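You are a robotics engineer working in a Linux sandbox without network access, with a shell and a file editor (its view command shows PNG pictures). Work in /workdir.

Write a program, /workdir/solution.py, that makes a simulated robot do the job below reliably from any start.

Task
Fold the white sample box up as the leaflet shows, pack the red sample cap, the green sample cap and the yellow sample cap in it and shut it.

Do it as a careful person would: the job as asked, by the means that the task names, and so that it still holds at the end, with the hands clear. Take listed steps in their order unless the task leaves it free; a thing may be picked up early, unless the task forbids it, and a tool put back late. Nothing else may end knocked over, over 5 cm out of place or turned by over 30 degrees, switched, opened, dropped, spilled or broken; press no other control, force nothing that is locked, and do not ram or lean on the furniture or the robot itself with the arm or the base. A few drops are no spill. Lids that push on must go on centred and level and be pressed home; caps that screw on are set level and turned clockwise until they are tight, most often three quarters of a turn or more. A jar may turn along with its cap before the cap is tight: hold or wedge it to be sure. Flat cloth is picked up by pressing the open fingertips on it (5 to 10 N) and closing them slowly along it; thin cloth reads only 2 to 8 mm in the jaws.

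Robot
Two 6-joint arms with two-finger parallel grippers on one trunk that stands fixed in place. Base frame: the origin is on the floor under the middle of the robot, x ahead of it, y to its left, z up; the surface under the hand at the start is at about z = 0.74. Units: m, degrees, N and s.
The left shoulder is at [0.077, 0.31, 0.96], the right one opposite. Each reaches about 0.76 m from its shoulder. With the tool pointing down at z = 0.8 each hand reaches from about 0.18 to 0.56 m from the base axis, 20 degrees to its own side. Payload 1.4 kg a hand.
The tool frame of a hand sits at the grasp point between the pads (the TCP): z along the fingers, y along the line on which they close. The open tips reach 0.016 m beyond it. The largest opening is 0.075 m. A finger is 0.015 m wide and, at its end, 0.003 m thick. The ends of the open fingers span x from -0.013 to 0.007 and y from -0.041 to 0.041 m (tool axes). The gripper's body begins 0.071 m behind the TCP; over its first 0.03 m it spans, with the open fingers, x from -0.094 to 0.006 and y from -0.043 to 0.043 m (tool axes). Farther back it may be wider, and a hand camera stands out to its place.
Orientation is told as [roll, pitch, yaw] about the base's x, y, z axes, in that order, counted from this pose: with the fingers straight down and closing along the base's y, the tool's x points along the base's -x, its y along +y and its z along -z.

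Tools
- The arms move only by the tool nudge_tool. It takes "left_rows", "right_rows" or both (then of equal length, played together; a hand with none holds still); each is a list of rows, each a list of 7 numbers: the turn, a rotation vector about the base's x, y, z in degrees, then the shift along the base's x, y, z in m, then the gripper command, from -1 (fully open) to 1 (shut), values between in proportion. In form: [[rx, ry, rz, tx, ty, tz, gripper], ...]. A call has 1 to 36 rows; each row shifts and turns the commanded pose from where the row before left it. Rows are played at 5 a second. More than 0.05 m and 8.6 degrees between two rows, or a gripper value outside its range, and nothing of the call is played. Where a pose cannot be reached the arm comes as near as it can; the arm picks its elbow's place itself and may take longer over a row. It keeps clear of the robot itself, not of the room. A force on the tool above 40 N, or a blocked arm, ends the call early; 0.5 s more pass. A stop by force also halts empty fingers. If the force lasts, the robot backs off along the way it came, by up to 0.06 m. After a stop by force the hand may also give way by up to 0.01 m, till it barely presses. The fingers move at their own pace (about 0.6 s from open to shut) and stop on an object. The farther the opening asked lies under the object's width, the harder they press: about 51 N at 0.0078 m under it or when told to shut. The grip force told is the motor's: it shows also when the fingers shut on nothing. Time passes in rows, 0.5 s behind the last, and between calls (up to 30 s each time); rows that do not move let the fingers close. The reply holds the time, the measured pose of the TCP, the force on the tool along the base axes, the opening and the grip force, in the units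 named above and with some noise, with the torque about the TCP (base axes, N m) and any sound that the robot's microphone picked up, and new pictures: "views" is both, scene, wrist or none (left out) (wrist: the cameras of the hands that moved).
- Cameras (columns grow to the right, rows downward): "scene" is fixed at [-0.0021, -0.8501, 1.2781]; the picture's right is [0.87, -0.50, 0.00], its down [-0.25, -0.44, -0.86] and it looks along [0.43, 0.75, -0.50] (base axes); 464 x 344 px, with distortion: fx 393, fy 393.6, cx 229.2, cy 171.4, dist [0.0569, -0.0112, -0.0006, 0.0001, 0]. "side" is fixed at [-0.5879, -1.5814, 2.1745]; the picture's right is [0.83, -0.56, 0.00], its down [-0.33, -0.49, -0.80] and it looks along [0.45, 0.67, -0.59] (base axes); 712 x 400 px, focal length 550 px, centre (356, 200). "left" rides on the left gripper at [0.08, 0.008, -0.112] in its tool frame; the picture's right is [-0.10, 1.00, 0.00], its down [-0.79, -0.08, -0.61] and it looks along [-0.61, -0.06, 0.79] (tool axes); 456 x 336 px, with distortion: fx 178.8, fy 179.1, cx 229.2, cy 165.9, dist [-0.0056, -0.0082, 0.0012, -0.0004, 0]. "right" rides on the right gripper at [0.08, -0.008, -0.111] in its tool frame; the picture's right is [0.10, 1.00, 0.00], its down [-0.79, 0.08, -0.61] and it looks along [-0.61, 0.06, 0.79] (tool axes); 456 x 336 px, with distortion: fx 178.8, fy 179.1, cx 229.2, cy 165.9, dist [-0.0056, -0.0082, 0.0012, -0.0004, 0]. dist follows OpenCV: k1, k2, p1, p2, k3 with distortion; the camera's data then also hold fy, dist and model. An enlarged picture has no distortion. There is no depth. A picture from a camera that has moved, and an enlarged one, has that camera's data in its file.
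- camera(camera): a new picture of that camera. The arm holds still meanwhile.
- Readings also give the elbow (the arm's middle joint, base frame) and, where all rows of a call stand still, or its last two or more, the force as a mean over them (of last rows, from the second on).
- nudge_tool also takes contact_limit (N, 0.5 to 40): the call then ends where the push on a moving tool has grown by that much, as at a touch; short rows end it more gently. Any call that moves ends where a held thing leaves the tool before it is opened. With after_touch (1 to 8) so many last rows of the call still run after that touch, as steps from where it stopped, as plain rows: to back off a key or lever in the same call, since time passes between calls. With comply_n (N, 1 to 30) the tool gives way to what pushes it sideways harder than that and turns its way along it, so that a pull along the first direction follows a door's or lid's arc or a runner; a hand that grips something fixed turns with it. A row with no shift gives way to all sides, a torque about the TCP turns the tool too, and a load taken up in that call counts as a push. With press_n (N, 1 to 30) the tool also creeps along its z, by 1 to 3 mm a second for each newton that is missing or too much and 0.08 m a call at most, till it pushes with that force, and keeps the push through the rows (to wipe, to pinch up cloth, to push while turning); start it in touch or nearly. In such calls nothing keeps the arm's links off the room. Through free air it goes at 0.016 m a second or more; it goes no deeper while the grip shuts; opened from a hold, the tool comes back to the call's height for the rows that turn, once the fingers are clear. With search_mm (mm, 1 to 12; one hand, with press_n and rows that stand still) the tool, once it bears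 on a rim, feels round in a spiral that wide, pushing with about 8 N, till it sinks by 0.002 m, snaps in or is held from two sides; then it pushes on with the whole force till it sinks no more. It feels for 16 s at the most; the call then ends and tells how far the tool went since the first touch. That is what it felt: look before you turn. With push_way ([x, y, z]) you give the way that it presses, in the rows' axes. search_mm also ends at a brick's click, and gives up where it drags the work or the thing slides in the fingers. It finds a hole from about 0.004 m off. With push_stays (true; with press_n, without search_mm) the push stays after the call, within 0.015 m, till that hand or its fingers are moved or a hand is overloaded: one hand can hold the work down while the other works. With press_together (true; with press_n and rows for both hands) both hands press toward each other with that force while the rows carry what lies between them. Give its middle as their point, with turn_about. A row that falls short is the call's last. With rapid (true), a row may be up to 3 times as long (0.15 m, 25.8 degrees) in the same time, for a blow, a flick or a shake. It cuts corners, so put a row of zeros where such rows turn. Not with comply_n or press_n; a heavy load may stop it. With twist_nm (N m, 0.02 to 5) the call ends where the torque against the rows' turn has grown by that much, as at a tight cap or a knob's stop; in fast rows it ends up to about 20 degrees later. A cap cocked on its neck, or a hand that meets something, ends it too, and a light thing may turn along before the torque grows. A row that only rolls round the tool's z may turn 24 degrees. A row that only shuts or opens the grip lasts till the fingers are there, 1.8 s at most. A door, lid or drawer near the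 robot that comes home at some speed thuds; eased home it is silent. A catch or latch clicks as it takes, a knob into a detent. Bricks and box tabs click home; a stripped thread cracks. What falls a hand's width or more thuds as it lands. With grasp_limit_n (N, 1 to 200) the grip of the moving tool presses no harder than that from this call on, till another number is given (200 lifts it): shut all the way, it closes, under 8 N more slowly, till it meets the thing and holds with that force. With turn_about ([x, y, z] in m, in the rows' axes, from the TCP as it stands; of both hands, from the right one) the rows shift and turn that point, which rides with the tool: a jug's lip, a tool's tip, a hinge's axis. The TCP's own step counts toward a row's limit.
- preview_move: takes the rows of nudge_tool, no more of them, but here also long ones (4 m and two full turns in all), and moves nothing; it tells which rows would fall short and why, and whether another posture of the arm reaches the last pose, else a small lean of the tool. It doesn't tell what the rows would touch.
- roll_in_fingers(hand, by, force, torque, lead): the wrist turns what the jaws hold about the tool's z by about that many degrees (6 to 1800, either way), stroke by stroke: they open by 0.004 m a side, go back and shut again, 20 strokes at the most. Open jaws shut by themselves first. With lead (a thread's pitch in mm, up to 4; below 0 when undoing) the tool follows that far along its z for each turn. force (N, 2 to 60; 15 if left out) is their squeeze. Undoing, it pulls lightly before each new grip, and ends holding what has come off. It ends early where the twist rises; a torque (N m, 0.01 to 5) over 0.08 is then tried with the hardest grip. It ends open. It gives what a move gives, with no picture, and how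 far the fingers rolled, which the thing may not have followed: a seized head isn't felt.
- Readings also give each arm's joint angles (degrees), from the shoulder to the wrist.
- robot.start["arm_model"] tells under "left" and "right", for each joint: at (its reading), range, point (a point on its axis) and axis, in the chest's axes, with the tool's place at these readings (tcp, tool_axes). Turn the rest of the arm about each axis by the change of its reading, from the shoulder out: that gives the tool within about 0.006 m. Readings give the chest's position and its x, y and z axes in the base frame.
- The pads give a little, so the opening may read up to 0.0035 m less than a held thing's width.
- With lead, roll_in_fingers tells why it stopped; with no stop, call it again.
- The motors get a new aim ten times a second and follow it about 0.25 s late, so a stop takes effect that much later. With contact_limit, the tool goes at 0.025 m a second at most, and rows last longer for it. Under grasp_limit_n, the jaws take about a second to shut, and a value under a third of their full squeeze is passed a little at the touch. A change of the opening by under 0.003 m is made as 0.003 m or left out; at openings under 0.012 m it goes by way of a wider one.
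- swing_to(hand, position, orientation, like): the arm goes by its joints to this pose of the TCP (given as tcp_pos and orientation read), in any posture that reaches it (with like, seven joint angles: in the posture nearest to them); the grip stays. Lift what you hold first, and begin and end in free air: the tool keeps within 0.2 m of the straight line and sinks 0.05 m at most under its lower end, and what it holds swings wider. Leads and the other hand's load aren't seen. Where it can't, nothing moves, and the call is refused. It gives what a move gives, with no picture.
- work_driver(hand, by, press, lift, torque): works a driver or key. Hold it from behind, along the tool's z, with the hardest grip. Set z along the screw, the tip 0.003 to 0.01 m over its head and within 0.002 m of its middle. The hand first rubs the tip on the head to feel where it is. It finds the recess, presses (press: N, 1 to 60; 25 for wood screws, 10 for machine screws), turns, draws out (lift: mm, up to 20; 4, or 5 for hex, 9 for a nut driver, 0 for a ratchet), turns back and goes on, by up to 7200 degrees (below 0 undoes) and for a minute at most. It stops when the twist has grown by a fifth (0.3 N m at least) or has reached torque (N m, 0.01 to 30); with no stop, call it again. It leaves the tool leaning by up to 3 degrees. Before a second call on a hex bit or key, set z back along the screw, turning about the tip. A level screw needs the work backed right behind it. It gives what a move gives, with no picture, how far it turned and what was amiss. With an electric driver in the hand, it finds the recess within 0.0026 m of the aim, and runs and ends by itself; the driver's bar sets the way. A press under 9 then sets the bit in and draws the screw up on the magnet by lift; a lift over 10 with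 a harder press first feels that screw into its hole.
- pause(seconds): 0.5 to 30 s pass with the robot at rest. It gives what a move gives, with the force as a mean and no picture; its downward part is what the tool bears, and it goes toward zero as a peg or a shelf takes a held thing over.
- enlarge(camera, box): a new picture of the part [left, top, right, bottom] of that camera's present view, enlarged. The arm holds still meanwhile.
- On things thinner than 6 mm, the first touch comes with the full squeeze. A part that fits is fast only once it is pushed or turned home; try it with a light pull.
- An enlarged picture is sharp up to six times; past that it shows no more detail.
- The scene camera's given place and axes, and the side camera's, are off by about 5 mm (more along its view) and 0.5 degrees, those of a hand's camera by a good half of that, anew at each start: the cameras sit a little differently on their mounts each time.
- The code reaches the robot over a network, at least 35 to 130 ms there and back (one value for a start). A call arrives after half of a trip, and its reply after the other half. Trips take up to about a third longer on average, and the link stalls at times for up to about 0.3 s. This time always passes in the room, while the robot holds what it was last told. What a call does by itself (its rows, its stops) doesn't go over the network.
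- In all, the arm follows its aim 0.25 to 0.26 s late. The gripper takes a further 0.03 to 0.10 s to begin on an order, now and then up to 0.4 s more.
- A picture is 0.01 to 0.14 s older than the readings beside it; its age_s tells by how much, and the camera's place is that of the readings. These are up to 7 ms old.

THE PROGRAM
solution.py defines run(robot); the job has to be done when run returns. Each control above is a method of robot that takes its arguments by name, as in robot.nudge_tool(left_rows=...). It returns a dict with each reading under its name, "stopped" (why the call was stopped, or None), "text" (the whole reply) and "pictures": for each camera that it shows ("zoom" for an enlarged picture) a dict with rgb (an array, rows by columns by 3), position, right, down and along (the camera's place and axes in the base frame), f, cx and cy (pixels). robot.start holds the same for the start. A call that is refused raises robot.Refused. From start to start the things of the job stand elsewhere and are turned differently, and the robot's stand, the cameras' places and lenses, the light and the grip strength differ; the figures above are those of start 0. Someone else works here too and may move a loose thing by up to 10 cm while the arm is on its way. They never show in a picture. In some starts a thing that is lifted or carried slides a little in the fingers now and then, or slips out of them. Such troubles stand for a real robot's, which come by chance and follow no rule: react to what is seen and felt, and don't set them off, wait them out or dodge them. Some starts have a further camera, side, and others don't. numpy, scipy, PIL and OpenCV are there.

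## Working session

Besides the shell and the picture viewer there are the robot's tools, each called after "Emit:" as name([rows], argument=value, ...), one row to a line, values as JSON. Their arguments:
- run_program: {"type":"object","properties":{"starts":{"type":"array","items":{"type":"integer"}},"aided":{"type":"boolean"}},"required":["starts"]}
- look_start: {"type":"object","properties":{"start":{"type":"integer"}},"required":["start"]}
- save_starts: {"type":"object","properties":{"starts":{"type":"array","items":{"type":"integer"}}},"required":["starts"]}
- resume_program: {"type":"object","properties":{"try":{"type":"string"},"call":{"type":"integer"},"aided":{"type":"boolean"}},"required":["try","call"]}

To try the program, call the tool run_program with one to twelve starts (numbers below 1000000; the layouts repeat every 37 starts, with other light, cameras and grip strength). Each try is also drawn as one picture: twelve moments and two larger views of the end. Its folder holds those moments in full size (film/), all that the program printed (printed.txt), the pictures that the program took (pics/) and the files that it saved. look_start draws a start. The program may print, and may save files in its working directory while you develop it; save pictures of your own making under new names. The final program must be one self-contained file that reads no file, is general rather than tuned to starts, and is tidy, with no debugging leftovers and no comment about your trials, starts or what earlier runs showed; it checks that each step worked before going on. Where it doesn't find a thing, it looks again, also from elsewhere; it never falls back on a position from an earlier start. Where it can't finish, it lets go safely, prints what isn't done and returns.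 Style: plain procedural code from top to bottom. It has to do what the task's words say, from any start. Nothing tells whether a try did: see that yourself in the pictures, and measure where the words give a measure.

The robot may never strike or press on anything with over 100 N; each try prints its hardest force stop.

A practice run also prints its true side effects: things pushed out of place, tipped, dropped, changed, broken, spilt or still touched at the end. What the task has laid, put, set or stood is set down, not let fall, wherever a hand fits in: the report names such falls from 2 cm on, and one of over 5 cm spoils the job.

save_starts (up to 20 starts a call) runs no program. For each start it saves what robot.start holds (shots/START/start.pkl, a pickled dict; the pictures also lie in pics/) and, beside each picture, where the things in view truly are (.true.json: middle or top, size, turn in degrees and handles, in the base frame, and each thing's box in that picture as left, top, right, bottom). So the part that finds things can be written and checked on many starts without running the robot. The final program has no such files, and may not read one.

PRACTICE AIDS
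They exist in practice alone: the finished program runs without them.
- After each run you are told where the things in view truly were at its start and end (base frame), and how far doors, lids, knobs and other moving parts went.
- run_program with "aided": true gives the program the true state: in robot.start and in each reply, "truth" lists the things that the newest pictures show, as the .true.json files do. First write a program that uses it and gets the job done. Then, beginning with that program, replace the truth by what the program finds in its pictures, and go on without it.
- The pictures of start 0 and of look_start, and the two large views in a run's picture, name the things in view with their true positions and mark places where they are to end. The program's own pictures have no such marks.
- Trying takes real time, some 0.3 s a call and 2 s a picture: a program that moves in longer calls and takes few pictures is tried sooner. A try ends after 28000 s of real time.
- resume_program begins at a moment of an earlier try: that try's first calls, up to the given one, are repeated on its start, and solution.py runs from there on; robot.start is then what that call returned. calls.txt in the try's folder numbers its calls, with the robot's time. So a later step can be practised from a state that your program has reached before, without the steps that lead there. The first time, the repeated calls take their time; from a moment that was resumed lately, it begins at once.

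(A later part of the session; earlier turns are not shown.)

```bash
cd /workdir && ls && wc -l solution.py src/* && cmp solution.py /tmp/solution_142.py && echo same && ls runs | tail -20 && cat runs/142_start206/printed.txt
```

```text
dev
pics
runs
shots
solution.py
src
start0
  2033 solution.py
   182 src/a_base.py
   280 src/b_move.py
   534 src/c_see.py
   386 src/d_table.py
   346 src/e_fold.py
   217 src/f_lid.py
    88 src/z_run.py
  4066 total
same
140_start143
140_start146
140_start18
140_start20
140_start4
140_start6
140_start7
141_start141
142_start200
142_start201
142_start202
142_start203
142_start204
142_start205
142_start206
142_start207
142_start208
142_start209
142_start210
142_start211
Trouble before a back ear is in: the right hand is held up
The job is not finished: could not see to it that the front wall is up
```

```bash
cd /workdir && cat src/e_fold.py
```

```text
# ---------------------------------------------------------------- folding the tray

def outward(name):
    return vec(*-CARD[name].normals[0])


def known(*names):
    return not any(n in S.unknown for n in names)


def folded(name, least):
    return lambda: known(name) and S.angle[name] >= least


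def pinch(name, C, L, R0, level, squeeze, top):
    """Pin the card behind a flat panel's hinge with one fingertip, pinch the panel's edge and tilt it up."""
    h, d, w = 'right', outward(name), 75

    def aim(x, z, tilt, w, force=0, jaws=None, share=0.):
        R = rot(tilt * np.cross(d, Z)) @ R0
        tip = fingertip(R, -d, w)
        at = tip * [1, 1 - 2 * share, 1]
        return Aim(C + x * d + z * Z + R @ (at - tip), R, w if jaws is None else jaws, -force * Z, at)

    x = L + 6 - w
    travel(h, aim(x, 70, level, w))
    look(h)
    settle(h, aim(x, 13, level, w), step=25)
    move(h, aim(x, 3, level, w, 2, share=0.5), step=3, wait=1)
    move(h, aim(x, 3, level, w, 21, share=0.3), wait=1)
    expect(name, 10, anywhere=(0, 40))
    move(h, aim(x, 3, level, w, 21, 0, 0.3), wait=7, grasp_limit_n=14)
    w = opening(h)
    x = (where(h, fingertip(R0, -d, w)) - C) @ d
    forget(h)
    move(h, aim(x, 3, level, w, 25, 0, 0.1), step=30)
    tilts = [aim(x, 3, tilt, w, np.interp(tilt, [14, top], [26, 21]), 0) for tilt in np.linspace(0, top, 6)]
    move(h, *tilts, step=45, turn=8.4, wait=1, grasp_limit_n=squeeze)
    move(h, aim(x, 3, top, 75, 6), step=40, wait=1)
    move(h, aim(x - 4, 12, top, 75), aim(x - 4, 30, 10, 75), aim(x + 50, 85, 0, 75), grasp_limit_n=200)
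    may_have_moved(8, 3)
    inspect(h)
    return w


def crease(name, C, L, R, top):
    """Pinch a panel until its edge stays off the table. Where the pinning fingertip slid, it gets more of the load."""
    level = -2.6
    for squeeze in (20, 23, 17, 21, 14):
        if S.angle[name] >= 9 or overhangs(name, C, L):
            return
        park('left')
        release('right')
        level += 1.3 if pinch(name, C, L, R, level, squeeze, top) < L + 12 else -0.7
    if S.angle[name] < 9:
        raise Mishap('a panel does not come up')


def overhangs(name, C, L):
    return apply(box_frame(), C + L * outward(name))[0] < S.edge


def can_be_lifted(name, C, L):
    """A panel's edge has to stand well out over the table's, or lie well on the table and clear of the robot."""
    x = apply(box_frame(), C + L * outward(name))[0]
    return x < S.edge - 12 or x > max(S.edge + 16, 252) or S.angle[name] > 25


def push_over(h, name, C, L, R, w, end, push, presses=(), dwell=0):
    """Lift a panel by its edge with one finger's pad, fold it over to `end` and press the fold down.

    Once the panel is well up, the push slants toward the fingertip that holds the card, lest the card turn about it.
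    """
    d, r = outward(name), L - 10
    at, along = fingertip(R, d, w), np.cross(Z, d)
    slant = np.clip((S.holding[other(h)].P - C) @ along / 200, -0.3, 0.3) * along

    def aim(x, z, F=vec()):
        return Aim(C + x * d + z * Z, R, w, F, at)

    def by_edge(angle, under, off=0., F=vec()):
        c, s = cos_sin(angle)
        return aim(L * c + 3 * s - 0.75 + off + under * R[:, 2] @ d, L * s - under, F)

    def arc(angle):
        c, s = cos_sin(angle)
        if angle > 90:
            F = np.interp(angle, [60, 160], [32, 39]) * push / r * (c * Z + s * (slant - d))
            return aim(r * c + 3 * s, 3 + r * s - 3 * c, F)
        F = np.interp(angle, [start, start + 12, 40, 60, 85], [-1, 1, 1.5, 1.5, 0]) * Z
        F += np.interp(angle, [60, 75], [1, 0.8]) * push * (np.clip((angle - 55) / 20, 0, 1) * slant - d)
        return by_edge(angle, np.interp(angle, [55, 75, 90], [12, 14, 9]), 0, F)

    c, s = cos_sin(S.angle[name])
    travel(h, aim(L * c + 12, max(80, L * s + 25)))
    look(h)
    start, (c, s) = min(S.angle[name], 27), cos_sin(S.angle[name])
    move(h, aim(L * c + 10, L * s + 12))
    settle(h, aim(L * c + 7, max(6, L * s - 10)), step=12)
    expect(name, 0.57 * end, anywhere=(0, 130))
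    if L * s < 42:
        angle = np.degrees(np.arctan2(s, c))
        under = 12 if overhangs(name, C, L) else min(12, L * s + 2)
        move(h, by_edge(angle, under, 6, -Z), step=4, wait=1)
        move(h, by_edge(angle, under, 0, -push * d - Z), step=12, wait=1)
        move(h, *map(arc, np.linspace(angle, 62, 11)[1:]), wait=1)
    for angle in np.linspace(76, end, int((end - 76) / 14) + 1):
        if cos_sin(angle)[0] < c:
            trace(h, [arc(angle)], gain=0.5, most=30, times=3 if angle > 100 else 1)
    forget(h)
    for force in presses:
        z = max((where(h, at) - C)[2] - 5, 6)
        move(h, aim(2 - r, z, -force * (Z + 0.15 * d)), step=15, wait=1)
    if dwell:
        call('pause', seconds=dwell)
    back = [aim(r * c + 3, r * s + 6) for c, s in zip(*cos_sin(np.linspace(160 if presses else end, 90, 5)))]
    move(h, *back, aim(15, r + 5), aim(20, 90))


def side_hand(s, y_left, y_right):
    """The hand that folds a panel on that side of the card, and its orientation; the other one holds the card down."""
    if s > 0:
        if not S.holding['right']:
            park('left')
        hold('right', vec(0, y_right, 3), pointing(0, (0, 25)), 25)
        return 'left', pointing(270, (0, -20), (13, 0))
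    release('right')
    hold('left', vec(32, y_left, 3), pointing(0, (12, -29)), 20)
    return 'right', pointing(90, (0, 20), (-8, 0))


def fold_side(s, effort):
    name, C, L = ('side', s), vec(86.4 * s, 50), 51.6
    go_to(S.tray_spot, 25, 8, lambda: can_be_lifted(name, C, L))
    crease(name, C, L, pointing(90, (0, 10)), 27)
    h, R = side_hand(s, -52, 52)
    for t in (1, -1):
        expect(('ear', s, t), S.angle['ear', s, t], 1)
    push_over(h, name, C * [1, -s, 1], L, R, 75, 135, 5.5, (11, 19, 27 + effort), 2 + 4 * effort)
    expect(name, 90, anywhere=(0, 130))
    for t in (1, -1):
        expect(('ear', s, t), -39, anywhere=(-70, 30))
    inspect(h)


def finger_points(w):
    return np.vstack([A[:4] * t + A[4:] * (1 - t) for A in hand_parts(w)[:4] for t in np.linspace(0, 1, 8)])


def ear_hand(s, t):
    """The hand that works at a corner of the tray and its orientation there; the other one holds the floor down."""
    go_to(S.tray_spot if t > 0 else S.front_spot, 28, 10)
    if t > 0:
        release('right')
        hold('left', vec(35, -52, 3), pointing(0, (12, -28)))
        return 'right', pointing(295, (0, 20))
    if not S.holding['right']:
        park('left')
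    hold('right', vec(0, 30, 3), pointing(0, (0, 20)))
    return 'left', pointing(45, (0, -20)) if s > 0 else pointing(55, (18, -25))


def fold_ear(s, t, effort):
    """Sweep an ear round with the shut fingers, till it lies nearly against its side."""
    name, (h, upright) = ('ear', s, t), ear_hand(s, t)

    def aim(angle, more=0., force=0.):
        fingers = (finger_points(0) - TIP) @ R.T
        side = 90 - 13 * np.clip(angle / 90 - 1, 0, 1) ** 1.5
        F = panel_frames({**S.angle, ('side', s): side, name: angle})[name]
        off = (fingers[fingers[:, 2] < 22] @ F[:3, 2]).max() + more
        return Aim(apply(F, (117 * s, np.interp(angle, [-40, 30], [124, 134]) * t, -off)), R, 0, force * F[:3, 2])

    R = upright
    for _ in range(2):
        a = aim(S.angle[name], 12)
        R = eased(h, a._replace(R=upright), [a.P + 45 * Z], 21)
    travel(h, shifted(aim(S.angle[name], 12), 45 * Z))
    expect(name, S.angle[name], 6)
    look(h)
    start = S.angle[name]
    settle(h, shifted(aim(start, 12), 33 * Z), times=1)
    move(h, aim(start, 12))
    expect(name, 90, anywhere=(-60, 130))
    expect(('side', s), 80, 8)
    angles = [*np.linspace(178, start + 10, int((178 - start) / 25) + 1)[::-1], 178]
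    trace(h, [aim(a, 0, np.interp(a, [-40, 178], [0.3, 1.8 + 0.4 * effort])) for a in angles], most=30)
    if effort:
        call('pause', seconds=3 * effort)
    forget(h)
    move(h, *map(aim, np.linspace(158, 80, 4)), shifted(aim(75), 55 * Z))
    inspect(h)


def stand_side(s, effort):
    """Nudge a side upright, push by push. Leaning in it would stop the wall top, and leaning out its ear would."""
    name, (h, R) = ('side', s), ear_hand(s, -1)
    inward = 1 if S.angle[name] < 90 else -1
    fingers = (finger_points(0) - TIP) @ R.T

    def aim(angle, rise=0.):
        F = panel_frames({**S.angle, name: angle})[name]
        off = (inward * fingers[fingers[:, 2] < 16] @ F[:3, 2]).max()
        return Aim(apply(F, (124 * s, -60 if s > 0 else -70, 1.5 - inward * (1.5 + off))) + rise * Z, R)

    clear, goal = S.angle[name] - 13 * inward, 89.7 - 5 * inward
    travel(h, aim(clear, 50))
    look(h)
    settle(h, aim(clear, 25), times=1)
    poses = [command(h, a) for a in (aim(clear, 50), aim(clear), aim(goal))]
    for _ in range(5):
        play({h: poses[1:2]}, wait=1)
        play({h: poses[2:]}, step=2.5, wait=2)
        play({h: poses[1::-1]})
        expect(name, inward * max(inward * goal, inward * S.angle[name]), 4)
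        look(h)
        missing = 89.7 - S.angle[name]
        if inward * missing < 1:
            break
        poses[2] = frame(p=-0.8 * s * np.clip(missing, -6, 6) * box_frame()[:3, 0]) @ poses[2][0], 0
        goal = S.angle[name] + np.clip(missing, -6, 6)


def crease_inner(effort):
    go_to(S.tray_spot, 30, 10)
    crease('inner', vec(45, -149.6), 50.4, pointing(0), 33)
    move('right', Aim(vec(0, -100, 120), pointing(0, (0, 20))), step=30)


def raise_front(effort):
    """Lift the front wall by the edge of the inner wall, so that it stays half up."""
    h, R, L = ear_hand(1, -1)[0], pointing(0, (10, 0), (0, -12)), 104
    at = fingertip(R, -Y, 60)

    def aim(y, z, F=vec()):
        return Aim(vec(0, -91.6 - y, z), R, 60, F, at)

    def arc(angle):
        c, s = cos_sin(angle)
        F = 2.4 * min(1, (angle - 7) / 15) * vec(0, s, c) + np.interp(angle, [20, 60], [4, 0]) * vec(0, c, -s)
        return aim(L * c, L * s - np.interp(angle, [7, 45, 100], [10, 12, 25]), F)

    travel(h, aim(L + 10, 70))
    look(h)
    settle(h, aim(L + 9, 4), step=15)
    move(h, aim(L, 3, 4 * Y), step=12, wait=1)
    expect('front', 42, anywhere=(0, 80))
    expect('top', 2, 5)
    expect('inner', 15, 6)
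    for first, last in ((7, 35), (35, 65), (65, 95)):
        move(h, *map(arc, np.linspace(first, last, 5)[1:]), wait=1)
        learn(h, arc(last), most=30)
    forget(h)
    move(h, aim(70, 75), aim(90, 75), aim(100, 115))
    inspect(h)


def at_wall(y, z, lean, w, forward=0., up=0.):
    R = pointing(0, (15, 0), (0, -lean))
    return Aim(vec(0, y, z), R, w, vec(0, forward, up), fingertip(R, Y, w))


def roll_front(h):
    """Push the front wall upright with one finger and roll the inner wall over it with the other."""
    def arc(angle):
        (c, s), force = cos_sin(angle), np.interp(angle, [40, 60, 92], [0, 2.5, 4])
        return at_wall(-91.6 - 38 * c - 3 * s, 2 + 38 * s - 3 * c, np.interp(angle, [30, 90], [45, 60]), 0, force * s, force * c)

    travel(h, at_wall(-165, 110, 18, 0))
    look(h)
    move(h, at_wall(-195, 90, 45, 0), at_wall(-180, 40, 45, 0))
    settle(h, at_wall(-140, 18, 45, 0), times=1)
    expect('front', 52, anywhere=(20, 100))
    expect('top', 50, 15)
    expect('inner', 55, 20)
    over = [(-95, 52, 62, 19, 3.2, 1.5), (-86, 68, 62, 34, 2.6, 1.5), (-76, 82, 62, 50, 2.2, 1), (-68, 87, 60, 56, 2.2, -1),
            (-60, 81, 53, 58, 2.5, -2.5), (-55, 72, 45, 57, 2.7, -3.2), (-52, 62, 36, 54, 2.8, -3.7),
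            (-51, 53, 27, 50, 3, -3.8), (-52, 44, 18, 46, 3.5, -3.5)]
    trace(h, [*map(arc, (45, 60, 75, 88)), *(at_wall(*p) for p in over)], most=50)
    move(h, at_wall(-55, 34, 10, 43, 2, -3.5), step=10)
    for force in (3, 5, 7, 9, 12):
        move(h, at_wall(-57, 20, 3, 40, 0, -force), step=10, wait=1)
        if where(h)[2] < 20:
            break
    forget(h)


def work_tabs(h, z, squeeze, leans):
    """Grip both walls down to that height and tilt the grip, which shears the inner one down till its tabs click home."""
    move(h, at_wall(-86, z, leans[0], 0), steady=False, step=4, wait=5, grasp_limit_n=squeeze)
    for lean in leans[1:]:
        if not S.clicked:
            move(h, at_wall(-86, z, lean, 0, 0, -2), steady=False, turn=4, wait=1)
    move(h, at_wall(-86, z, 4, 0, 0, -2), steady=False, turn=3, wait=1)
    move(h, at_wall(-78, 20, 10, 20), steady=False, turn=5, wait=2)


def lock_front(effort):
    h = ear_hand(1, -1)[0]
    if folded('front', 80)():
        expect('top', 72, 8)
        expect('inner', 105, 8)
        travel(h, at_wall(-70, 100, 0, 36))
        look(h)
        settle(h, at_wall(-70, 66, 0, 36), times=1)
        move(h, at_wall(-70, 20, 0, 36), step=10, wait=1)
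        forget(h)
    else:
        roll_front(h)
    for z, squeeze, *leans in ((15, 35, 0, -8, 10, -12, 10, -13), (22, 35, 10, -13), (20, 40, 10, -13, 12, -13), (22, 20, 10, -13),
                               (32, 25, 10, -13), (22, 35, 10, -13)):
        work_tabs(h, z, squeeze, leans)
        if S.clicked:
            expect_locked(2)
            break
    move(h, at_wall(-72, 24, 0, 32), steady=False, wait=1, grasp_limit_n=200)
    move(h, at_wall(-72, 100, 0, 32))
    inspect(h)


def expect_locked(doubt):
    for name, angle in (('front', 89.5), ('top', 82), ('inner', 97), (('side', 1), 90.5), (('side', -1), 90.5),
                        (('ear', 1, -1), 90), (('ear', -1, -1), 90)):
        expect(name, angle, doubt)


def front_locked():
    return S.clicked and folded('front', 80)()


def go_to(spot, mm, degrees, suits=lambda: True):
    """See to it that the box is at a spot, with no cap where the hands work."""
    if not front_locked():
        for colour in caps_in_the_way():
            put_aside(colour)
    for force in (7, 9, 12, 14, 0):
        if is_at(spot, mm, degrees) and suits():
            return
        if force and front_locked():
            carry(spot)
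        elif force:
            for goal in stations(spot)[1:]:
                drag(goal, force)
    raise Mishap('the box did not get to its place')
```

```bash
cd /workdir && cat src/z_run.py && cat src/b_move.py && ls runs/142_start206 runs/142_start206/film && wc -l runs/142_start206/calls.txt && cat dev/build.py dev/hook.py
```

```text
# ---------------------------------------------------------------- the job

def begin(robot):
    S.__dict__.clear()
    S.robot, S.reading, S.clicked = robot, robot.start, False
    S.arm = {h: arm_model(robot.start, h) for h in HANDS}
    S.sent = {h: (read_pose(h), 75) for h in HANDS}
    S.bias = {h: np.zeros(6) for h in HANDS}
    S.holding, S.held_at, S.lost = dict.fromkeys(HANDS), None, dict.fromkeys(HANDS, False)
    S.cast, S.mount, S.mounts_seen = {}, {}, {h: [] for h in HANDS}
    S.estimate = np.r_[400, 0, 180, TABLE_Z, np.zeros(48)].astype(float)
    S.cov = np.diag(np.r_[0, 0, 0, 6, ARM_SPREAD, ARM_SPREAD] ** 2)
    S.angle, S.doubt, S.unknown = dict.fromkeys(HINGES, 0.), dict.fromkeys(HINGES, 0.), {}
    S.edge, S.caps, S.not_set_down = 0, {}, set()


def recover():
    """Free both hands and see afresh where the box and the caps are."""
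    back_off()
    y = S.estimate[1]
    views = [overlook('left', 330), overlook('right', np.clip(y - 60, -330, -80)), overlook('right', -380),
             overlook('left', np.clip(y + 150, 0, 200))]
    if not find_box(views):
        raise Mishap('the box is not seen')
    see_caps(views)


def achieve(what, done, action, *arguments, tries=5, enough=lambda: False):
    """Do a step, with more effort each time, until its result is seen. After the last try, `enough` will do."""
    upset = False
    for effort in range(tries + 1):
        try:
            if upset:
                recover()
            upset = False
            if done():
                return
            if effort < tries:
                action(*arguments, min(effort, 2))
        except (Mishap, np.linalg.LinAlgError) as trouble:
            print('Trouble before %s: %s' % (what, trouble))
            upset = True
    if upset or not enough():
        raise Failed('could not see to it that ' + what)


def fold(what, name, least, action, *arguments):
    achieve(what, folded(name, least), action, *arguments, enough=folded(name, least - 6))


def do_job():
    survey()
    achieve('the caps are out of the way', lambda: not caps_in_the_way(), lambda _: put_aside(caps_in_the_way()[0]), tries=8)
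    achieve('the card lies where it is folded', lambda: is_at(S.tray_spot, 12, 4), lambda _: go_to(S.tray_spot, 12, 4))
    for s in (1, -1):
        fold('a side is up', ('side', s), 87.5, fold_side, s)
    for s in (-1, 1):
        fold('a back ear is in', ('ear', s, 1), 78, fold_ear, s, 1)
    achieve('the inner wall is off the table', folded('inner', 9), crease_inner)
    for s in (-1, 1):
        fold('a front ear is in', ('ear', s, -1), 84, fold_ear, s, -1)
    for s in (1, -1):
        achieve('a side is upright', lambda: abs(S.angle['side', s] - 89.7) < 1.3, stand_side, s, tries=3,
                enough=folded(('side', s), 80))
    achieve('the front wall is up', folded('front', 30), raise_front)
    achieve('the tabs are locked', front_locked, lock_front)
    expect_locked(0)
    achieve('the tray stands by the caps', lambda: is_at(S.packing_spot, 25, 10), lambda _: go_to(S.packing_spot, 25, 10))
    # The second round sees to a cap that a later one has pushed out of its place.
    for colour in 2 * COLOURS:
        achieve('the %s cap is packed' % colour, lambda: is_packed(colour), pack, colour, tries=8)
    for s in (1, -1):
        fold('a wing is up', ('wing', s), 90, fold_wing, s)
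    fold('the flap is up', 'flap', 48, fold_flap)
    achieve('the lid is shut', is_shut, shut_lid, tries=4)


def run(robot):
    begin(robot)
    try:
        do_job()
        print('The box is folded, packed and shut.')
    except (Failed, Mishap) as trouble:
        print('The job is not finished:', trouble)
    finally:
        back_off()
# ---------------------------------------------------------------- motion

# An aim puts the tool's point `at` on P with the orientation R (box frame), the jaws at w, pushing with F.
Aim = namedtuple('Aim', 'P R w F at', defaults=(0, vec(), TIP))


def pointing(camera, *leans):
    """Fingers down with the camera toward that azimuth of the box; then the body leans toward (x, y), pair by pair."""
    R = rot((camera + 180) * Z) @ POINTING_DOWN
    for x, y in leans:
        R = rot((-y, x, 0)) @ R
    return R


def fingertip(R, toward, w):
    """The tip of the finger that lies toward the given direction."""
    return TIP + np.sign(R[:, 1] @ toward) * w / 2 * Y


def shifted(a, d):
    return a._replace(P=a.P + d, F=vec())


def wanted_pose(a):
    return box_frame() @ frame(a.R, a.P - a.R @ a.at)


def in_reach(h, a, elbow=33):
    T = wanted_pose(a)
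    q, miss = inverse(h, T @ inv(true_pose(h, T, inverse(h, T)[0])) @ T)
    return miss < 1 and q[2] > elbow and np.abs(q[:, None] - S.arm[h].range).min() > 4


def trunk_gap(a):
    """How far the hand and its camera keep off the plate that carries the arms."""
    P = apply(wanted_pose(a), np.vstack(hand_parts(75) + [CAMERA_BODY]))
    return np.hypot(np.maximum(P[:, 0] - 150, 0), np.maximum(P[:, 2] - 860, 0)).min()


def eased(h, a, also=(), most=30):
    """The aim's orientation, leant toward the shoulder as far as the reach asks."""
    d = unit((apply(inv(box_frame()), S.arm[h].points[0]) - a.P) * [1, 1, 0])
    for lean in np.arange(0, most + 1, 3):
        R = rot(lean * np.cross(Z, d)) @ a.R
        if all(in_reach(h, a._replace(P=P, R=R)) for P in (a.P, *also)):
            break
    return R


def springs(h, q, a):
    """The joints' deflection that makes an aim's force, and the share of it at which the arm isn't taken for blocked."""
    now, points, axes = forward(h, q)
    J = np.cross(axes, apply(now, a.at) - points)
    give = J @ box_frame()[:3, :3] @ a.F / STIFFNESS
    return np.degrees(give), 68 / max(norm(give @ J) - 2.7 * norm(a.F), 68)


def unstretched(h, T, at):
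    """The elbow must keep off its stop, so the hand leans about its point `at` toward the shoulder, or else falls short."""
    P = apply(T, at)
    inward = unit((S.arm[h].points[0] - P) * [1, 1, 0])
    spare = np.clip(MOST_LEAN + 1 - np.degrees(np.arccos(np.clip(-T[2, 2], -1, 1))), 0, 20)
    for more in range(36):
        nearer = frame(p=max(more - spare, 0) * inward) @ turn_about(P, min(more, spare) * np.cross(Z, inward)) @ T
        q, miss = inverse(h, nearer)
        if q[2] > (25 if miss < 1 else 45):
            break
    return nearer


def command(h, a):
    """The pose to command for an aim, and the jaws' opening."""
    T = wanted_pose(a)
    q, _ = inverse(h, T)
    give, share = springs(h, q, a)
    T = forward(h, q + share * give)[0] @ inv(forward(h, q)[0]) @ T @ inv(true_pose(h, T, q)) @ T
    return unstretched(h, frame(p=S.bias[h][:3]) @ turn_about(apply(T, a.at), S.bias[h][3:]) @ T, a.at), a.w


def call(name, **arguments):
    try:
        reply = getattr(S.robot, name)(**arguments)
    except S.robot.Refused as refusal:
        raise Mishap(str(refusal))
    if 'left_tcp_pos' in reply:
        S.reading = reply
    S.clicked |= any('click' in str(v) for k, v in reply.items() if 'sound' in k or 'heard' in k)
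    return reply


def part_way(A, B, t):
    return frame(rot(t * rotvec(B @ inv(A))) @ A[:3, :3], A[:3, 3] + t * (B - A)[:3, 3])


def steps_to(h, goals, step, turn):
    out, last = [], S.sent[h][0]
    for T, w in goals:
        n = max(1, int(np.ceil(max(norm((T - last)[:3, 3]) / step, norm(rotvec(T @ inv(last))) / turn) - 1e-6)))
        out += [(part_way(last, T, i / n), w) for i in range(1, n + 1)]
        last = T
    return out


def row_between(A, B, w):
    return [float(v) for v in (*rotvec(B @ inv(A)), *(B - A)[:3, 3] / 1000, np.clip(1 - w / 37.5, -1, 1))]


def play(goals, step=20, turn=8, wait=0, **options):
    """Send commanded poses as rows, the hands in step. A row that falls short ends its call; the rest is sent anew."""
    paths = {h: steps_to(h, G, step, turn) for h, G in goals.items()}
    n = max(map(len, paths.values())) + wait
    paths = {h: path + path[-1:] * (n - len(path)) for h, path in paths.items()}
    for _ in range(n // 36 + 4):
        poses = {h: [S.sent[h]] + steps_to(h, path[:36], 49, 8.5)[:36] for h, path in paths.items()}
        count = max(map(len, poses.values())) - 1
        poses = {h: P + P[-1:] * (count + 1 - len(P)) for h, P in poses.items()}
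        rows = {h + '_rows': [row_between(A, B, w) for (A, _), (B, w) in zip(P, P[1:])] for h, P in poses.items()}
        reply = call('nudge_tool', **rows, **options)
        short = {h: re.search(r'row (\d+):.*?short by ([\d.]+) m and ([\d.]+)', str(v)) for h in paths
                 for k, v in reply.items() if k.startswith(h + ' hand out of reach')}
        count = min([count] + [int(m[1]) for m in short.values() if m])
        for h, P in poses.items():
            (A, _), (B, w) = P[count - 1:count + 1]
            if short.get(h):
                missed = (1000 * float(short[h][2]) + 3 * float(short[h][3])) / (
                    norm((B - A)[:3, 3]) + 3 * norm(rotvec(B @ inv(A))) + 0.1)
                B = part_way(B, A, min(missed, 1))
            S.sent[h] = B, w
            S.lost[h] |= bool(short.get(h))
        if reply.get('stopped'):
            for h in HANDS:
                if h in paths or h in reply['stopped']:
                    S.sent[h], S.lost[h] = (read_pose(h), S.sent[h][1]), True
            raise Mishap(reply['stopped'])
        paths = {h: path[count:] for h, path in paths.items()}
        if not any(paths.values()):
            return
    raise Mishap('an arm cannot get to where it is wanted')


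def take_stock(h):
    """In free air a hand stands where it was sent. Where the sum of its rows is in doubt, it is sent there by its joints."""
    T, (sent, w) = read_pose(h), S.sent[h]
    if S.lost[h] or norm((T - sent)[:3, 3]) > 9 or norm(rotvec(T @ inv(sent))) > 3:
        angles = Rotation.from_matrix(sent[:3, :3] @ POINTING_DOWN).as_euler('xyz', degrees=True)
        S.sent[h] = T, w
        if norm((T - sent)[:3, 3]) > 45:
            raise Mishap('the %s hand is held up' % h)
        reply = call('swing_to', hand=h, position=(sent[:3, 3] / 1000).tolist(), orientation=angles.tolist(),
                     like=list(S.reading[h + '_joint angles']))
        if reply.get('stopped'):
            raise Mishap(reply['stopped'])
        S.sent[h], S.lost[h] = (sent, w), False


def move(h, *aims, steady=True, **options):
    """Move one hand through its aims. A hand that holds the box down answers the push, and the box follows it."""
    goals, o = {h: [command(h, a) for a in aims]}, other(h)
    if S.holding[o] and steady:
        goals[o] = [holding_command(o, -0.8 * aims[-1].F)]
    play(goals, **options)
    if S.holding[o]:
        now = apply(box_frame(), where(o))
        S.estimate[:2] += (now - S.held_at)[:2]
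        S.held_at = now


def learn(h, a, gain=1., most=60):
    """Take the hand's lag behind an aim into its later commands."""
    T, B = hand_in_box(h), box_frame()[:3, :3]
    e = a.P - apply(T, a.at)
    S.bias[h] = S.bias[h] + gain * np.r_[B @ e, B @ rotvec(a.R @ T[:3, :3].T)]
    S.bias[h][:3] *= min(1, most / max(norm(S.bias[h][:3]), 1e-6))
    S.bias[h][3:] = np.clip(S.bias[h][3:], -12, 12)
    return norm(e)


def forget(h):
    S.bias[h] = np.zeros(6)


def settle(h, a, times=2, step=15):
    for i in range(times):
        move(h, a, step=step, wait=1)
        miss = learn(h, a, 0.7 if i else 1)
        if miss > 25:
            raise Mishap('the %s hand is held up' % h)
        if miss < 1.5:
            break


def trace(h, aims, gain=0.7, most=40, limit=28, times=1):
    """Go from aim to aim against a load. While the hand lags far behind one, it pushes harder, up to so many times."""
    for a in aims:
        for _ in range(times):
            move(h, a, step=15, turn=5, wait=1)
            miss = learn(h, a, gain, most)
            if miss > limit:
                raise Mishap('the %s hand is held up' % h)
            if miss < 8:
                break


def lowest(T):
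    return apply(T, np.vstack(hand_parts(40) + [CAMERA_BODY]))[:, 2].min() - S.estimate[3]


def travel(h, a, clear=75):
    """Go through free air by the joints, with the hand kept above everything on the table."""
    forget(h)
    start, (goal, w) = S.sent[h][0], command(h, a)
    q0, q1 = inverse(h, start)[0], inverse(h, goal)[0]
    wrists = forward(h, q0)[1][3], forward(h, q1)[1][3]
    n = int(max(np.abs(q1 - q0).max() / 7, norm((goal - start)[:3, 3]) / 35)) + 1
    path = [start]
    for t in np.arange(1, n) / n:
        T, points, _ = forward(h, q0 + t * (q1 - q0))
        path.append(frame(p=(1 - t) * wrists[0] + t * wrists[1] - points[3]) @ T)
    path = [unstretched(h, frame(p=max(0, clear - lowest(T)) * Z) @ T, TIP) for T in path + [goal]]
    play({h: [(T, w) for T in path + [goal]]}, step=40, turn=8.4, wait=1)
    take_stock(h)


def from_table(P, R):
    """An aim given in the robot's base frame, with heights above the table."""
    B = inv(box_frame())
    return Aim(apply(B, P + S.estimate[3] * Z), B[:3, :3] @ R)


def park(h, clear=75):
    release(h)
    a = from_table(vec(280, 380 if h == 'left' else -380, 200), POINTING_DOWN)
    if norm(where(h) - a.P) > 30:
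        travel(h, a._replace(w=75), clear)


def holding_command(h, side=vec()):
    q, _ = inverse(h, wanted_pose(S.holding[h]))
    for share in np.arange(1, 0.3, -0.05):
        a = S.holding[h]._replace(F=side * [1, 1, 0] + share * S.holding[h].F)
        if springs(h, q, a)[1] == 1:
            break
    return command(h, a)


def hold(h, P, R, force=18):
    """Press the card down on the table with the shut fingertips."""
    if S.holding[h] and norm(S.holding[h].P - P) < 1:
        return
    release(h)
    a = Aim(P, eased(h, Aim(P, R), [P + 70 * Z]), F=-force * Z)
    travel(h, shifted(a, 70 * Z))
    look(h)
    move(h, shifted(a, 8 * Z), step=25)
    move(h, a._replace(F=-2 * Z), step=4, wait=1)
    S.holding[h] = a
    play({h: [holding_command(h)]}, step=25, wait=1)
    S.held_at = apply(box_frame(), where(h))


def release(h):
    a, S.holding[h] = S.holding[h], None
    if a:
        move(h, shifted(a, 0), shifted(a, 85 * Z), step=25)


def back_off():
    """Stop pushing, let go, and lift both hands straight up."""
    S.holding = dict.fromkeys(HANDS)
    for h in HANDS:
        T, w = read_pose(h), opening(h)
        if w > 1 and S.reading[h + '_grasp_force'] > 3:
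            w = min(75, w + 18)
        forget(h)
        try:
            play({h: [(T, w)]}, step=30, wait=3, grasp_limit_n=200)
            play({h: [(unstretched(h, frame(p=max(0, 90 - lowest(T)) * Z) @ T, TIP), w)]}, step=15, wait=1)
        except Mishap as trouble:
            print('While backing off:', trouble)

runs/142_start206:
calls.txt
film
film.png
pics
printed.txt
solution.py

runs/142_start206/film:
00_0s.png
01_31s.png
02_55s.png
03_95s.png
04_125s.png
05_160s.png
06_211s.png
07_262s.png
08_328s.png
09_451s.png
10_557s.png
11_676s.png
458 runs/142_start206/calls.txt
"""build.py [final] | [last=N] [from=RUN:STEP|RUN:vCALL] [quiet] [extra=file]"""
import sys,glob,pickle
src=''.join(open(f).read() for f in sorted(glob.glob('/workdir/src/*.py')))
A=dict((a.split('=')+[1])[:2] for a in sys.argv[1:])
if 'final' not in A:
    run,step=A.get('from',':0').split(':')
    if run:
        run=glob.glob('/workdir/runs/'+(run.replace('.','_start') if '.' in run else run+'*'))[0].split('/')[-1]
        if step[0]=='v': print('resume',run,'call',step[1:]); step='-'+step[1:]
        else: print('resume',run,'call',pickle.load(open('/workdir/runs/%s/ck.pkl'%run,'rb'))[int(step)]['n'])
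    src+='\nFROM_RUN,FROM_STEP,LAST_STEP,VERBOSE=%r,%s,%s,%s\n'%(run,step,A.get('last',99),'quiet' not in A)+open('/workdir/dev/hook.py').read()
    if 'extra' in A: src+=open(A['extra']).read()
compile(src,'solution.py','exec'); open('/workdir/solution.py','w').write(src)


# ================================================================ DEV HOOK (not part of the final program)
import pickle as _pk, sys as _sys, time as _time, os as _os, traceback as _tb
np.set_printoptions(suppress=True, linewidth=220)
D = SimpleNamespace(n=0, truth=None, log=open('log.txt', 'w'), ck={}, views=[], step=0, rows=[])
def P_(*a): print(*a); L_(*a)
def L_(*a): print(*a, file=D.log); D.log.flush()
_SHORT = {('side', 1): 'rs', ('side', -1): 'ls', ('ear', 1, -1): 'rfe', ('ear', 1, 1): 'rbe', ('ear', -1, -1): 'lfe', ('ear', -1, 1): 'lbe',
          'front': 'fw', 'top': 'wt', 'inner': 'iw', 'back': 'bw', 'lid': 'l', 'flap': 'lf', ('wing', 1): 'rlw', ('wing', -1): 'llw'}
def _truth(r):
    if 'truth' not in r: return None
    L = r['truth'] if isinstance(r['truth'], list) else r['truth']['things']
    return {''.join(w[0] for w in t['name'].replace('white sample box', '').split()) if 'white sample box' in t['name'] else t['name']: t for t in L}
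def _stack():
    return '/'.join(f.name for f in _tb.extract_stack()[:-2] if f.name in globals() and f.name[0] != '_' and f.name not in ('run', 'do_job', 'achieve', 'call', 'play', 'move'))
_call = call
def call(name, **kw):
    r = _call(name, **kw); D.n += 1
    D.rows.append((D.n, name, _stack(), {k: v for k, v in kw.items()}, {k: v for k, v in r.items() if k not in ('pictures', 'text', 'truth')}, S.estimate.copy(), dict(S.angle), dict(S.sent)))
    if 'truth' in r: D.truth = _truth(r)
    if r.get('stopped'): L_('#%d STOP' % D.n, _stack(), r['stopped'][:90])
    for k in r:
        if 'heard' in k: (L_ if 'click' in r[k] else P_)('#%d HEARD' % D.n, _stack(), r[k])
        if 'reach' in k: L_('#%d REACH' % D.n, _stack(), k[:50], str(r[k])[:110])
    if name == 'swing_to': L_('  #%d SWING' % D.n, _stack(), kw['hand'][0], ((np.array(r[kw['hand'] + '_tcp_pos']) - kw['position']) * 1000).round(0))
    if name == 'nudge_tool':
        L_('  #%d' % D.n, _stack(), *['%s %s w%.0f F%s' % (h[0], where(h).round(0), opening(h), (np.array(r[h + '_contact_force']) @ box_frame()[:3, :3]).round(0)) for h in HANDS if h + '_rows' in kw])
    return r
_learn = learn
def learn(h, a, *k, **kw):
    L_('     lag', h[0], (a.P - where(h, a.at)).round(1), 'aim', a.P.round(0)); return _learn(h, a, *k, **kw)
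def state(T=None):
    out = 'box %.0f,%.0f,%.0f' % (*S.estimate[:2], S.estimate[2] % 360)
    if T and '' in T: out += ' (%.0f,%.0f,%.0f)' % (*np.array(T['']['centre'][:2]) * 1000, T['']['yaw'] % 360)
    for n, k in _SHORT.items():
        t = T.get(k, {}).get('now') if T else None
        if abs(S.angle[n]) > 1 or n in S.unknown or (t is not None and abs(t) > 1):
            out += ' %s=%.0f%s%s' % (k, S.angle[n], '?' * (n in S.unknown), '' if t is None or abs(t - S.angle[n]) < 2.5 else '(%.0f)' % t)
    return out
_make_view = make_view
def make_view(h, picture):
    v = _make_view(h, picture); v.truth = D.truth; v.n = D.n; v.picture = picture; v.reading = {k: x for k, x in S.reading.items() if k not in ('pictures', 'text', 'truth')}
    D.views.append(dict(n=D.n, h=h, picture={k: x for k, x in picture.items() if k != 'rgb'} | dict(png=cv2.imencode('.png', picture['rgb'])[1]), reading=v.reading, truth=D.truth, stack=_stack(), S=_snap())); return v
_best_fit = best_fit
def best_fit(*a, **k):
    D.fit = _best_fit(*a, **k); return D.fit
_absorb = absorb
def absorb(view, *a):
    ok = _absorb(view, *a); L_('#%d SEE' % view.n, view.h[0], _stack(), 'ok' if ok else 'NO', '%d/%.2f' % (D.fit.hits, D.fit.share), state(view.truth)); return ok
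_see_caps = see_caps
def see_caps(views):
    seen = _see_caps(views); T = views[-1].truth or {}
    L_('#%d CAPS' % D.n, *['%s %s%s' % (c, S.caps[c].round(0), (np.array(T[c + ' sample cap']['centre'][:2]) * 1000).round(0) if c + ' sample cap' in T else '') for c in seen]); return seen
def _snap(): return _pk.dumps({k: v for k, v in S.__dict__.items() if k not in ('robot', 'reading', 'holding', 'bare')} | dict(holding={h: a and tuple(a) for h, a in S.holding.items()}))
_achieve = achieve
def achieve(what, done, action, *a, **k):
    D.step += 1
    if D.step < FROM_STEP: return
    if D.step > LAST_STEP: raise SystemExit
    D.ck[D.step] = dict(n=D.n, S=_snap(), bare=S.bare, reading={k: x for k, x in S.reading.items() if k not in ('pictures', 'text', 'truth')})
    n = D.n; L_('==== step', D.step, 'call', D.n, what); count = [0]
    def act(*x): count[0] += 1; return action(*x)
    try: _achieve(what, done, act, *a, **k)
    finally:
        L_('%d@%d %s x%d:' % (D.step, n, what, count[0]), state(D.truth))
        if VERBOSE: print('%d@%d %s x%d:' % (D.step, n, what, count[0]), state(D.truth))
        elif count[0] > 1: print('%d@%d x%d' % (D.step, n, count[0]))
_survey = survey
def survey():
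    if FROM_STEP: return
    _survey(); (P_ if VERBOSE else L_)('edge %.0f right %.0f' % (S.edge, S.right_end), S.tray_spot, S.lid_spot, state(D.truth), {c: m.round(0).tolist() for c, m in S.caps.items()})
_begin = begin
def begin(robot):
    if not FROM_STEP:
        D.truth = _truth(robot.start); return _begin(robot)
    k = _pk.load(open('/workdir/runs/%s/ck.pkl' % FROM_RUN, 'rb')); D.ck = {i: v for i, v in k.items() if i < FROM_STEP or FROM_STEP < 0}
    k = k[FROM_STEP] if FROM_STEP > 0 else dict([v for v in _pk.load(open('/workdir/runs/%s/views.pkl' % FROM_RUN, 'rb')) if v['n'] == -FROM_STEP][0], bare=k[max(k)]['bare'])
    S.__dict__.update(_pk.loads(k['S'])); S.holding = {h: a and Aim(*a) for h, a in S.holding.items()}
    S.robot, S.reading, S.bare, D.n = robot, k['reading'], k['bare'], k['n']
    S.__dict__.setdefault('clicked', S.__dict__.get('clicks', 0) > 0); S.__dict__.setdefault('lost', dict.fromkeys(HANDS, True)); S.__dict__.setdefault('not_set_down', set()); S.__dict__.setdefault('cast', {}); S.__dict__.setdefault('shutting_spot', S.lid_spot - (40 if S.lid_spot[1] < 30 else 0) * Y); S.__dict__.setdefault('front_spot', vec(S.tray_spot[0], -115, 180))
_run = run
def run(robot):
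    try: _run(robot)
    except SystemExit: pass
    finally:
        _pk.dump(D.ck, open('ck.pkl', 'wb')); _pk.dump(D.rows, open('rows.pkl', 'wb')); _pk.dump(D.views, open('views.pkl', 'wb'))
        P_('calls', D.n, 'clock', S.reading['clock'])
import builtins; _print = builtins.print
def print(*a, **k):
    if not k and str(a[0])[:7] in ('Trouble', 'While b', 'The job'): a = ('#%d' % D.n, ' '.join(map(str, a))[:130]); _print(*a, file=D.log)
    _print(*a, **k)
def T_(tag=''):
    call('camera', camera='scene'); P_(tag, ' '.join('%s%s F%s' % (h[0], where(h).round(0), (np.array(S.reading[h + '_contact_force']) @ box_frame()[:3, :3]).round(0)) for h in HANDS).replace('. ', ' ').replace('.]', ']').replace('  ', ' ').replace('  ', ' '),
       '(%.0f,%.0f,%.1f)' % (*np.array(D.truth['']['centre'][:2]) * 1000, D.truth['']['yaw'] % 360), *['%s=%.0f' % (k, D.truth[k]['now']) for k in _SHORT.values() if k in D.truth and abs(D.truth[k].get('now', 0)) > 1])
```

View /workdir/runs/142_start206/film.png

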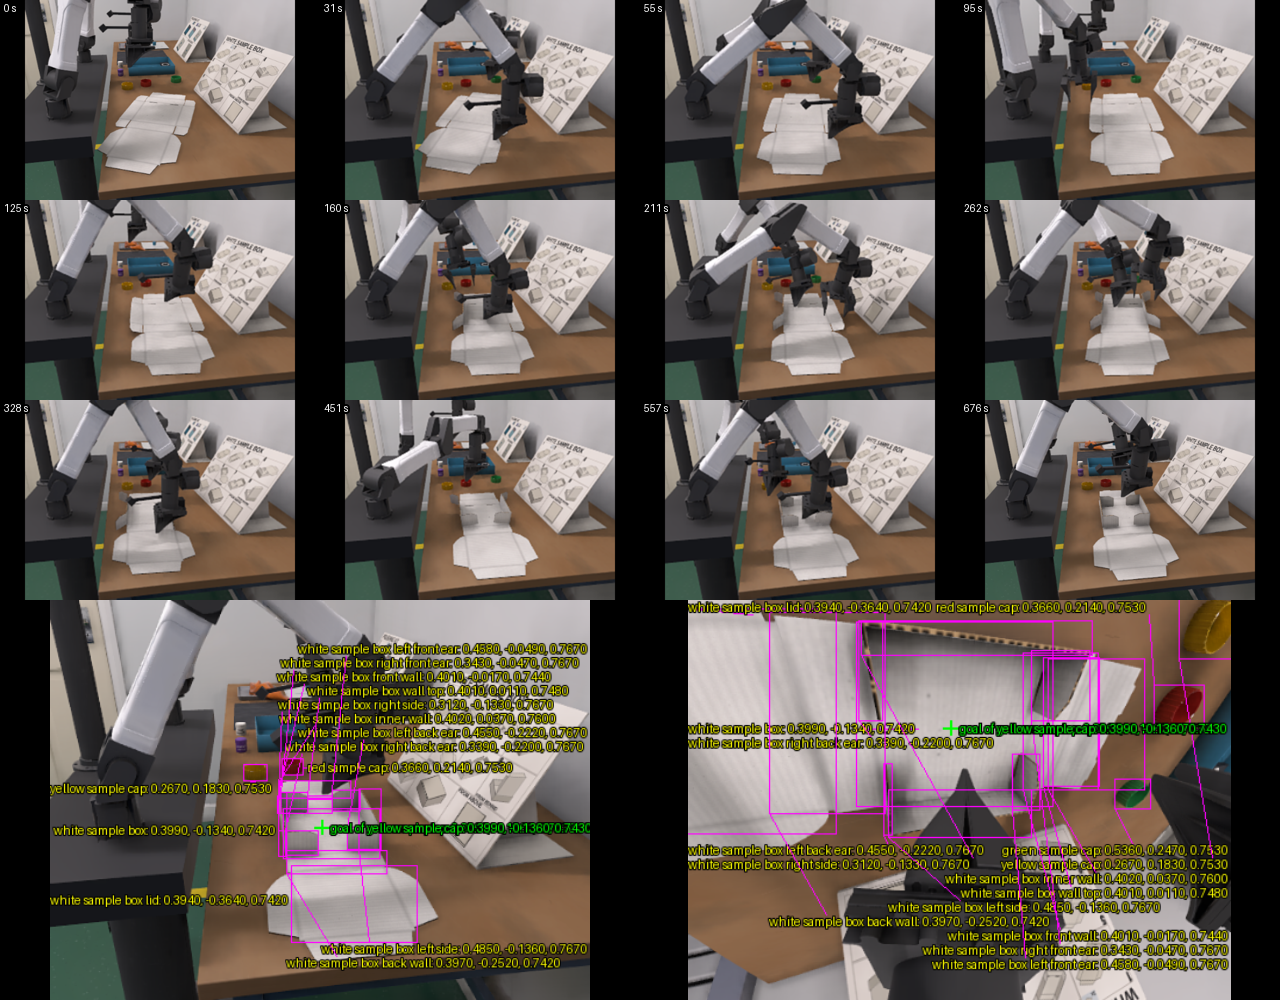

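```bash
cd /workdir && tail -75 runs/142_start206/calls.txt | cut -c1-170; python3 dev/build.py quiet last=13; cat dev/lg.sh
```

```text
384 577.0 s camera
385 578.4 s nudge_tool
386 581.0 s nudge_tool
387 582.4 s nudge_tool
388 583.4 s pause
389 583.5 s camera
390 584.9 s nudge_tool
391 587.7 s nudge_tool
392 589.2 s nudge_tool
393 590.3 s pause
394 590.4 s camera
395 593.2 s nudge_tool
396 594.3 s pause
397 594.3 s camera
398 596.2 s nudge_tool
399 597.1 s nudge_tool
400 598.5 s nudge_tool
401 600.1 s nudge_tool
402 601.8 s nudge_tool
403 603.3 s nudge_tool
404 605.9 s nudge_tool
405 607.0 s pause
406 607.0 s camera
407 608.9 s nudge_tool
408 610.0 s pause
409 610.0 s camera
410 611.8 s nudge_tool
411 612.8 s nudge_tool
412 614.2 s nudge_tool
413 615.8 s nudge_tool
414 617.4 s nudge_tool
415 619.0 s nudge_tool
416 621.4 s nudge_tool
417 622.4 s pause
418 622.5 s camera
419 624.4 s nudge_tool
420 625.4 s pause
421 625.5 s camera
422 627.4 s nudge_tool
423 628.4 s nudge_tool
424 629.7 s nudge_tool
425 631.3 s nudge_tool
426 632.9 s nudge_tool
427 634.4 s nudge_tool
428 637.0 s nudge_tool
429 638.3 s pause
430 638.6 s camera
431 640.5 s nudge_tool
432 641.5 s pause
433 641.6 s camera
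434 643.4 s nudge_tool
435 644.4 s nudge_tool
436 645.7 s nudge_tool
437 647.3 s nudge_tool
438 648.9 s nudge_tool
439 650.5 s nudge_tool
440 652.8 s nudge_tool
441 653.9 s pause
442 654.0 s camera
443 656.0 s nudge_tool
444 657.0 s pause
445 657.1 s camera
446 658.9 s nudge_tool
447 659.9 s nudge_tool
448 661.5 s nudge_tool
449 663.0 s nudge_tool
450 664.7 s nudge_tool
451 666.3 s nudge_tool
452 668.7 s nudge_tool
453 669.8 s pause
454 669.8 s camera
455 671.6 s nudge_tool
456 672.6 s nudge_tool
457 674.1 s nudge_tool
458 676.3 s nudge_tool
#!/bin/bash
# lg.sh RUN[.START] from to [grep]: log lines between two call numbers
r=${1/./_start}; [[ $1 == *.* ]] || r="$r*"
awk -v a=$2 -v b=$3 '{ if (match($0,/#[0-9]+/)) n=substr($0,RSTART+1,RLENGTH-1)+0; if (n>=a && n<=b) print }' /workdir/runs/$r/log.txt | grep -E "${4:-.}" | sed -E 's/  */ /g; s/\. / /g; s/\.\]/]/g; s/\[ /[/g; s/-0([] ])/0\1/g; s/[a-z_]+\/([a-z_]+\/[a-z_]+\/[a-z_]+)/\1/; s/hand out of reach, approached as far as the a?//' | cut -c1-${W:-150}
```

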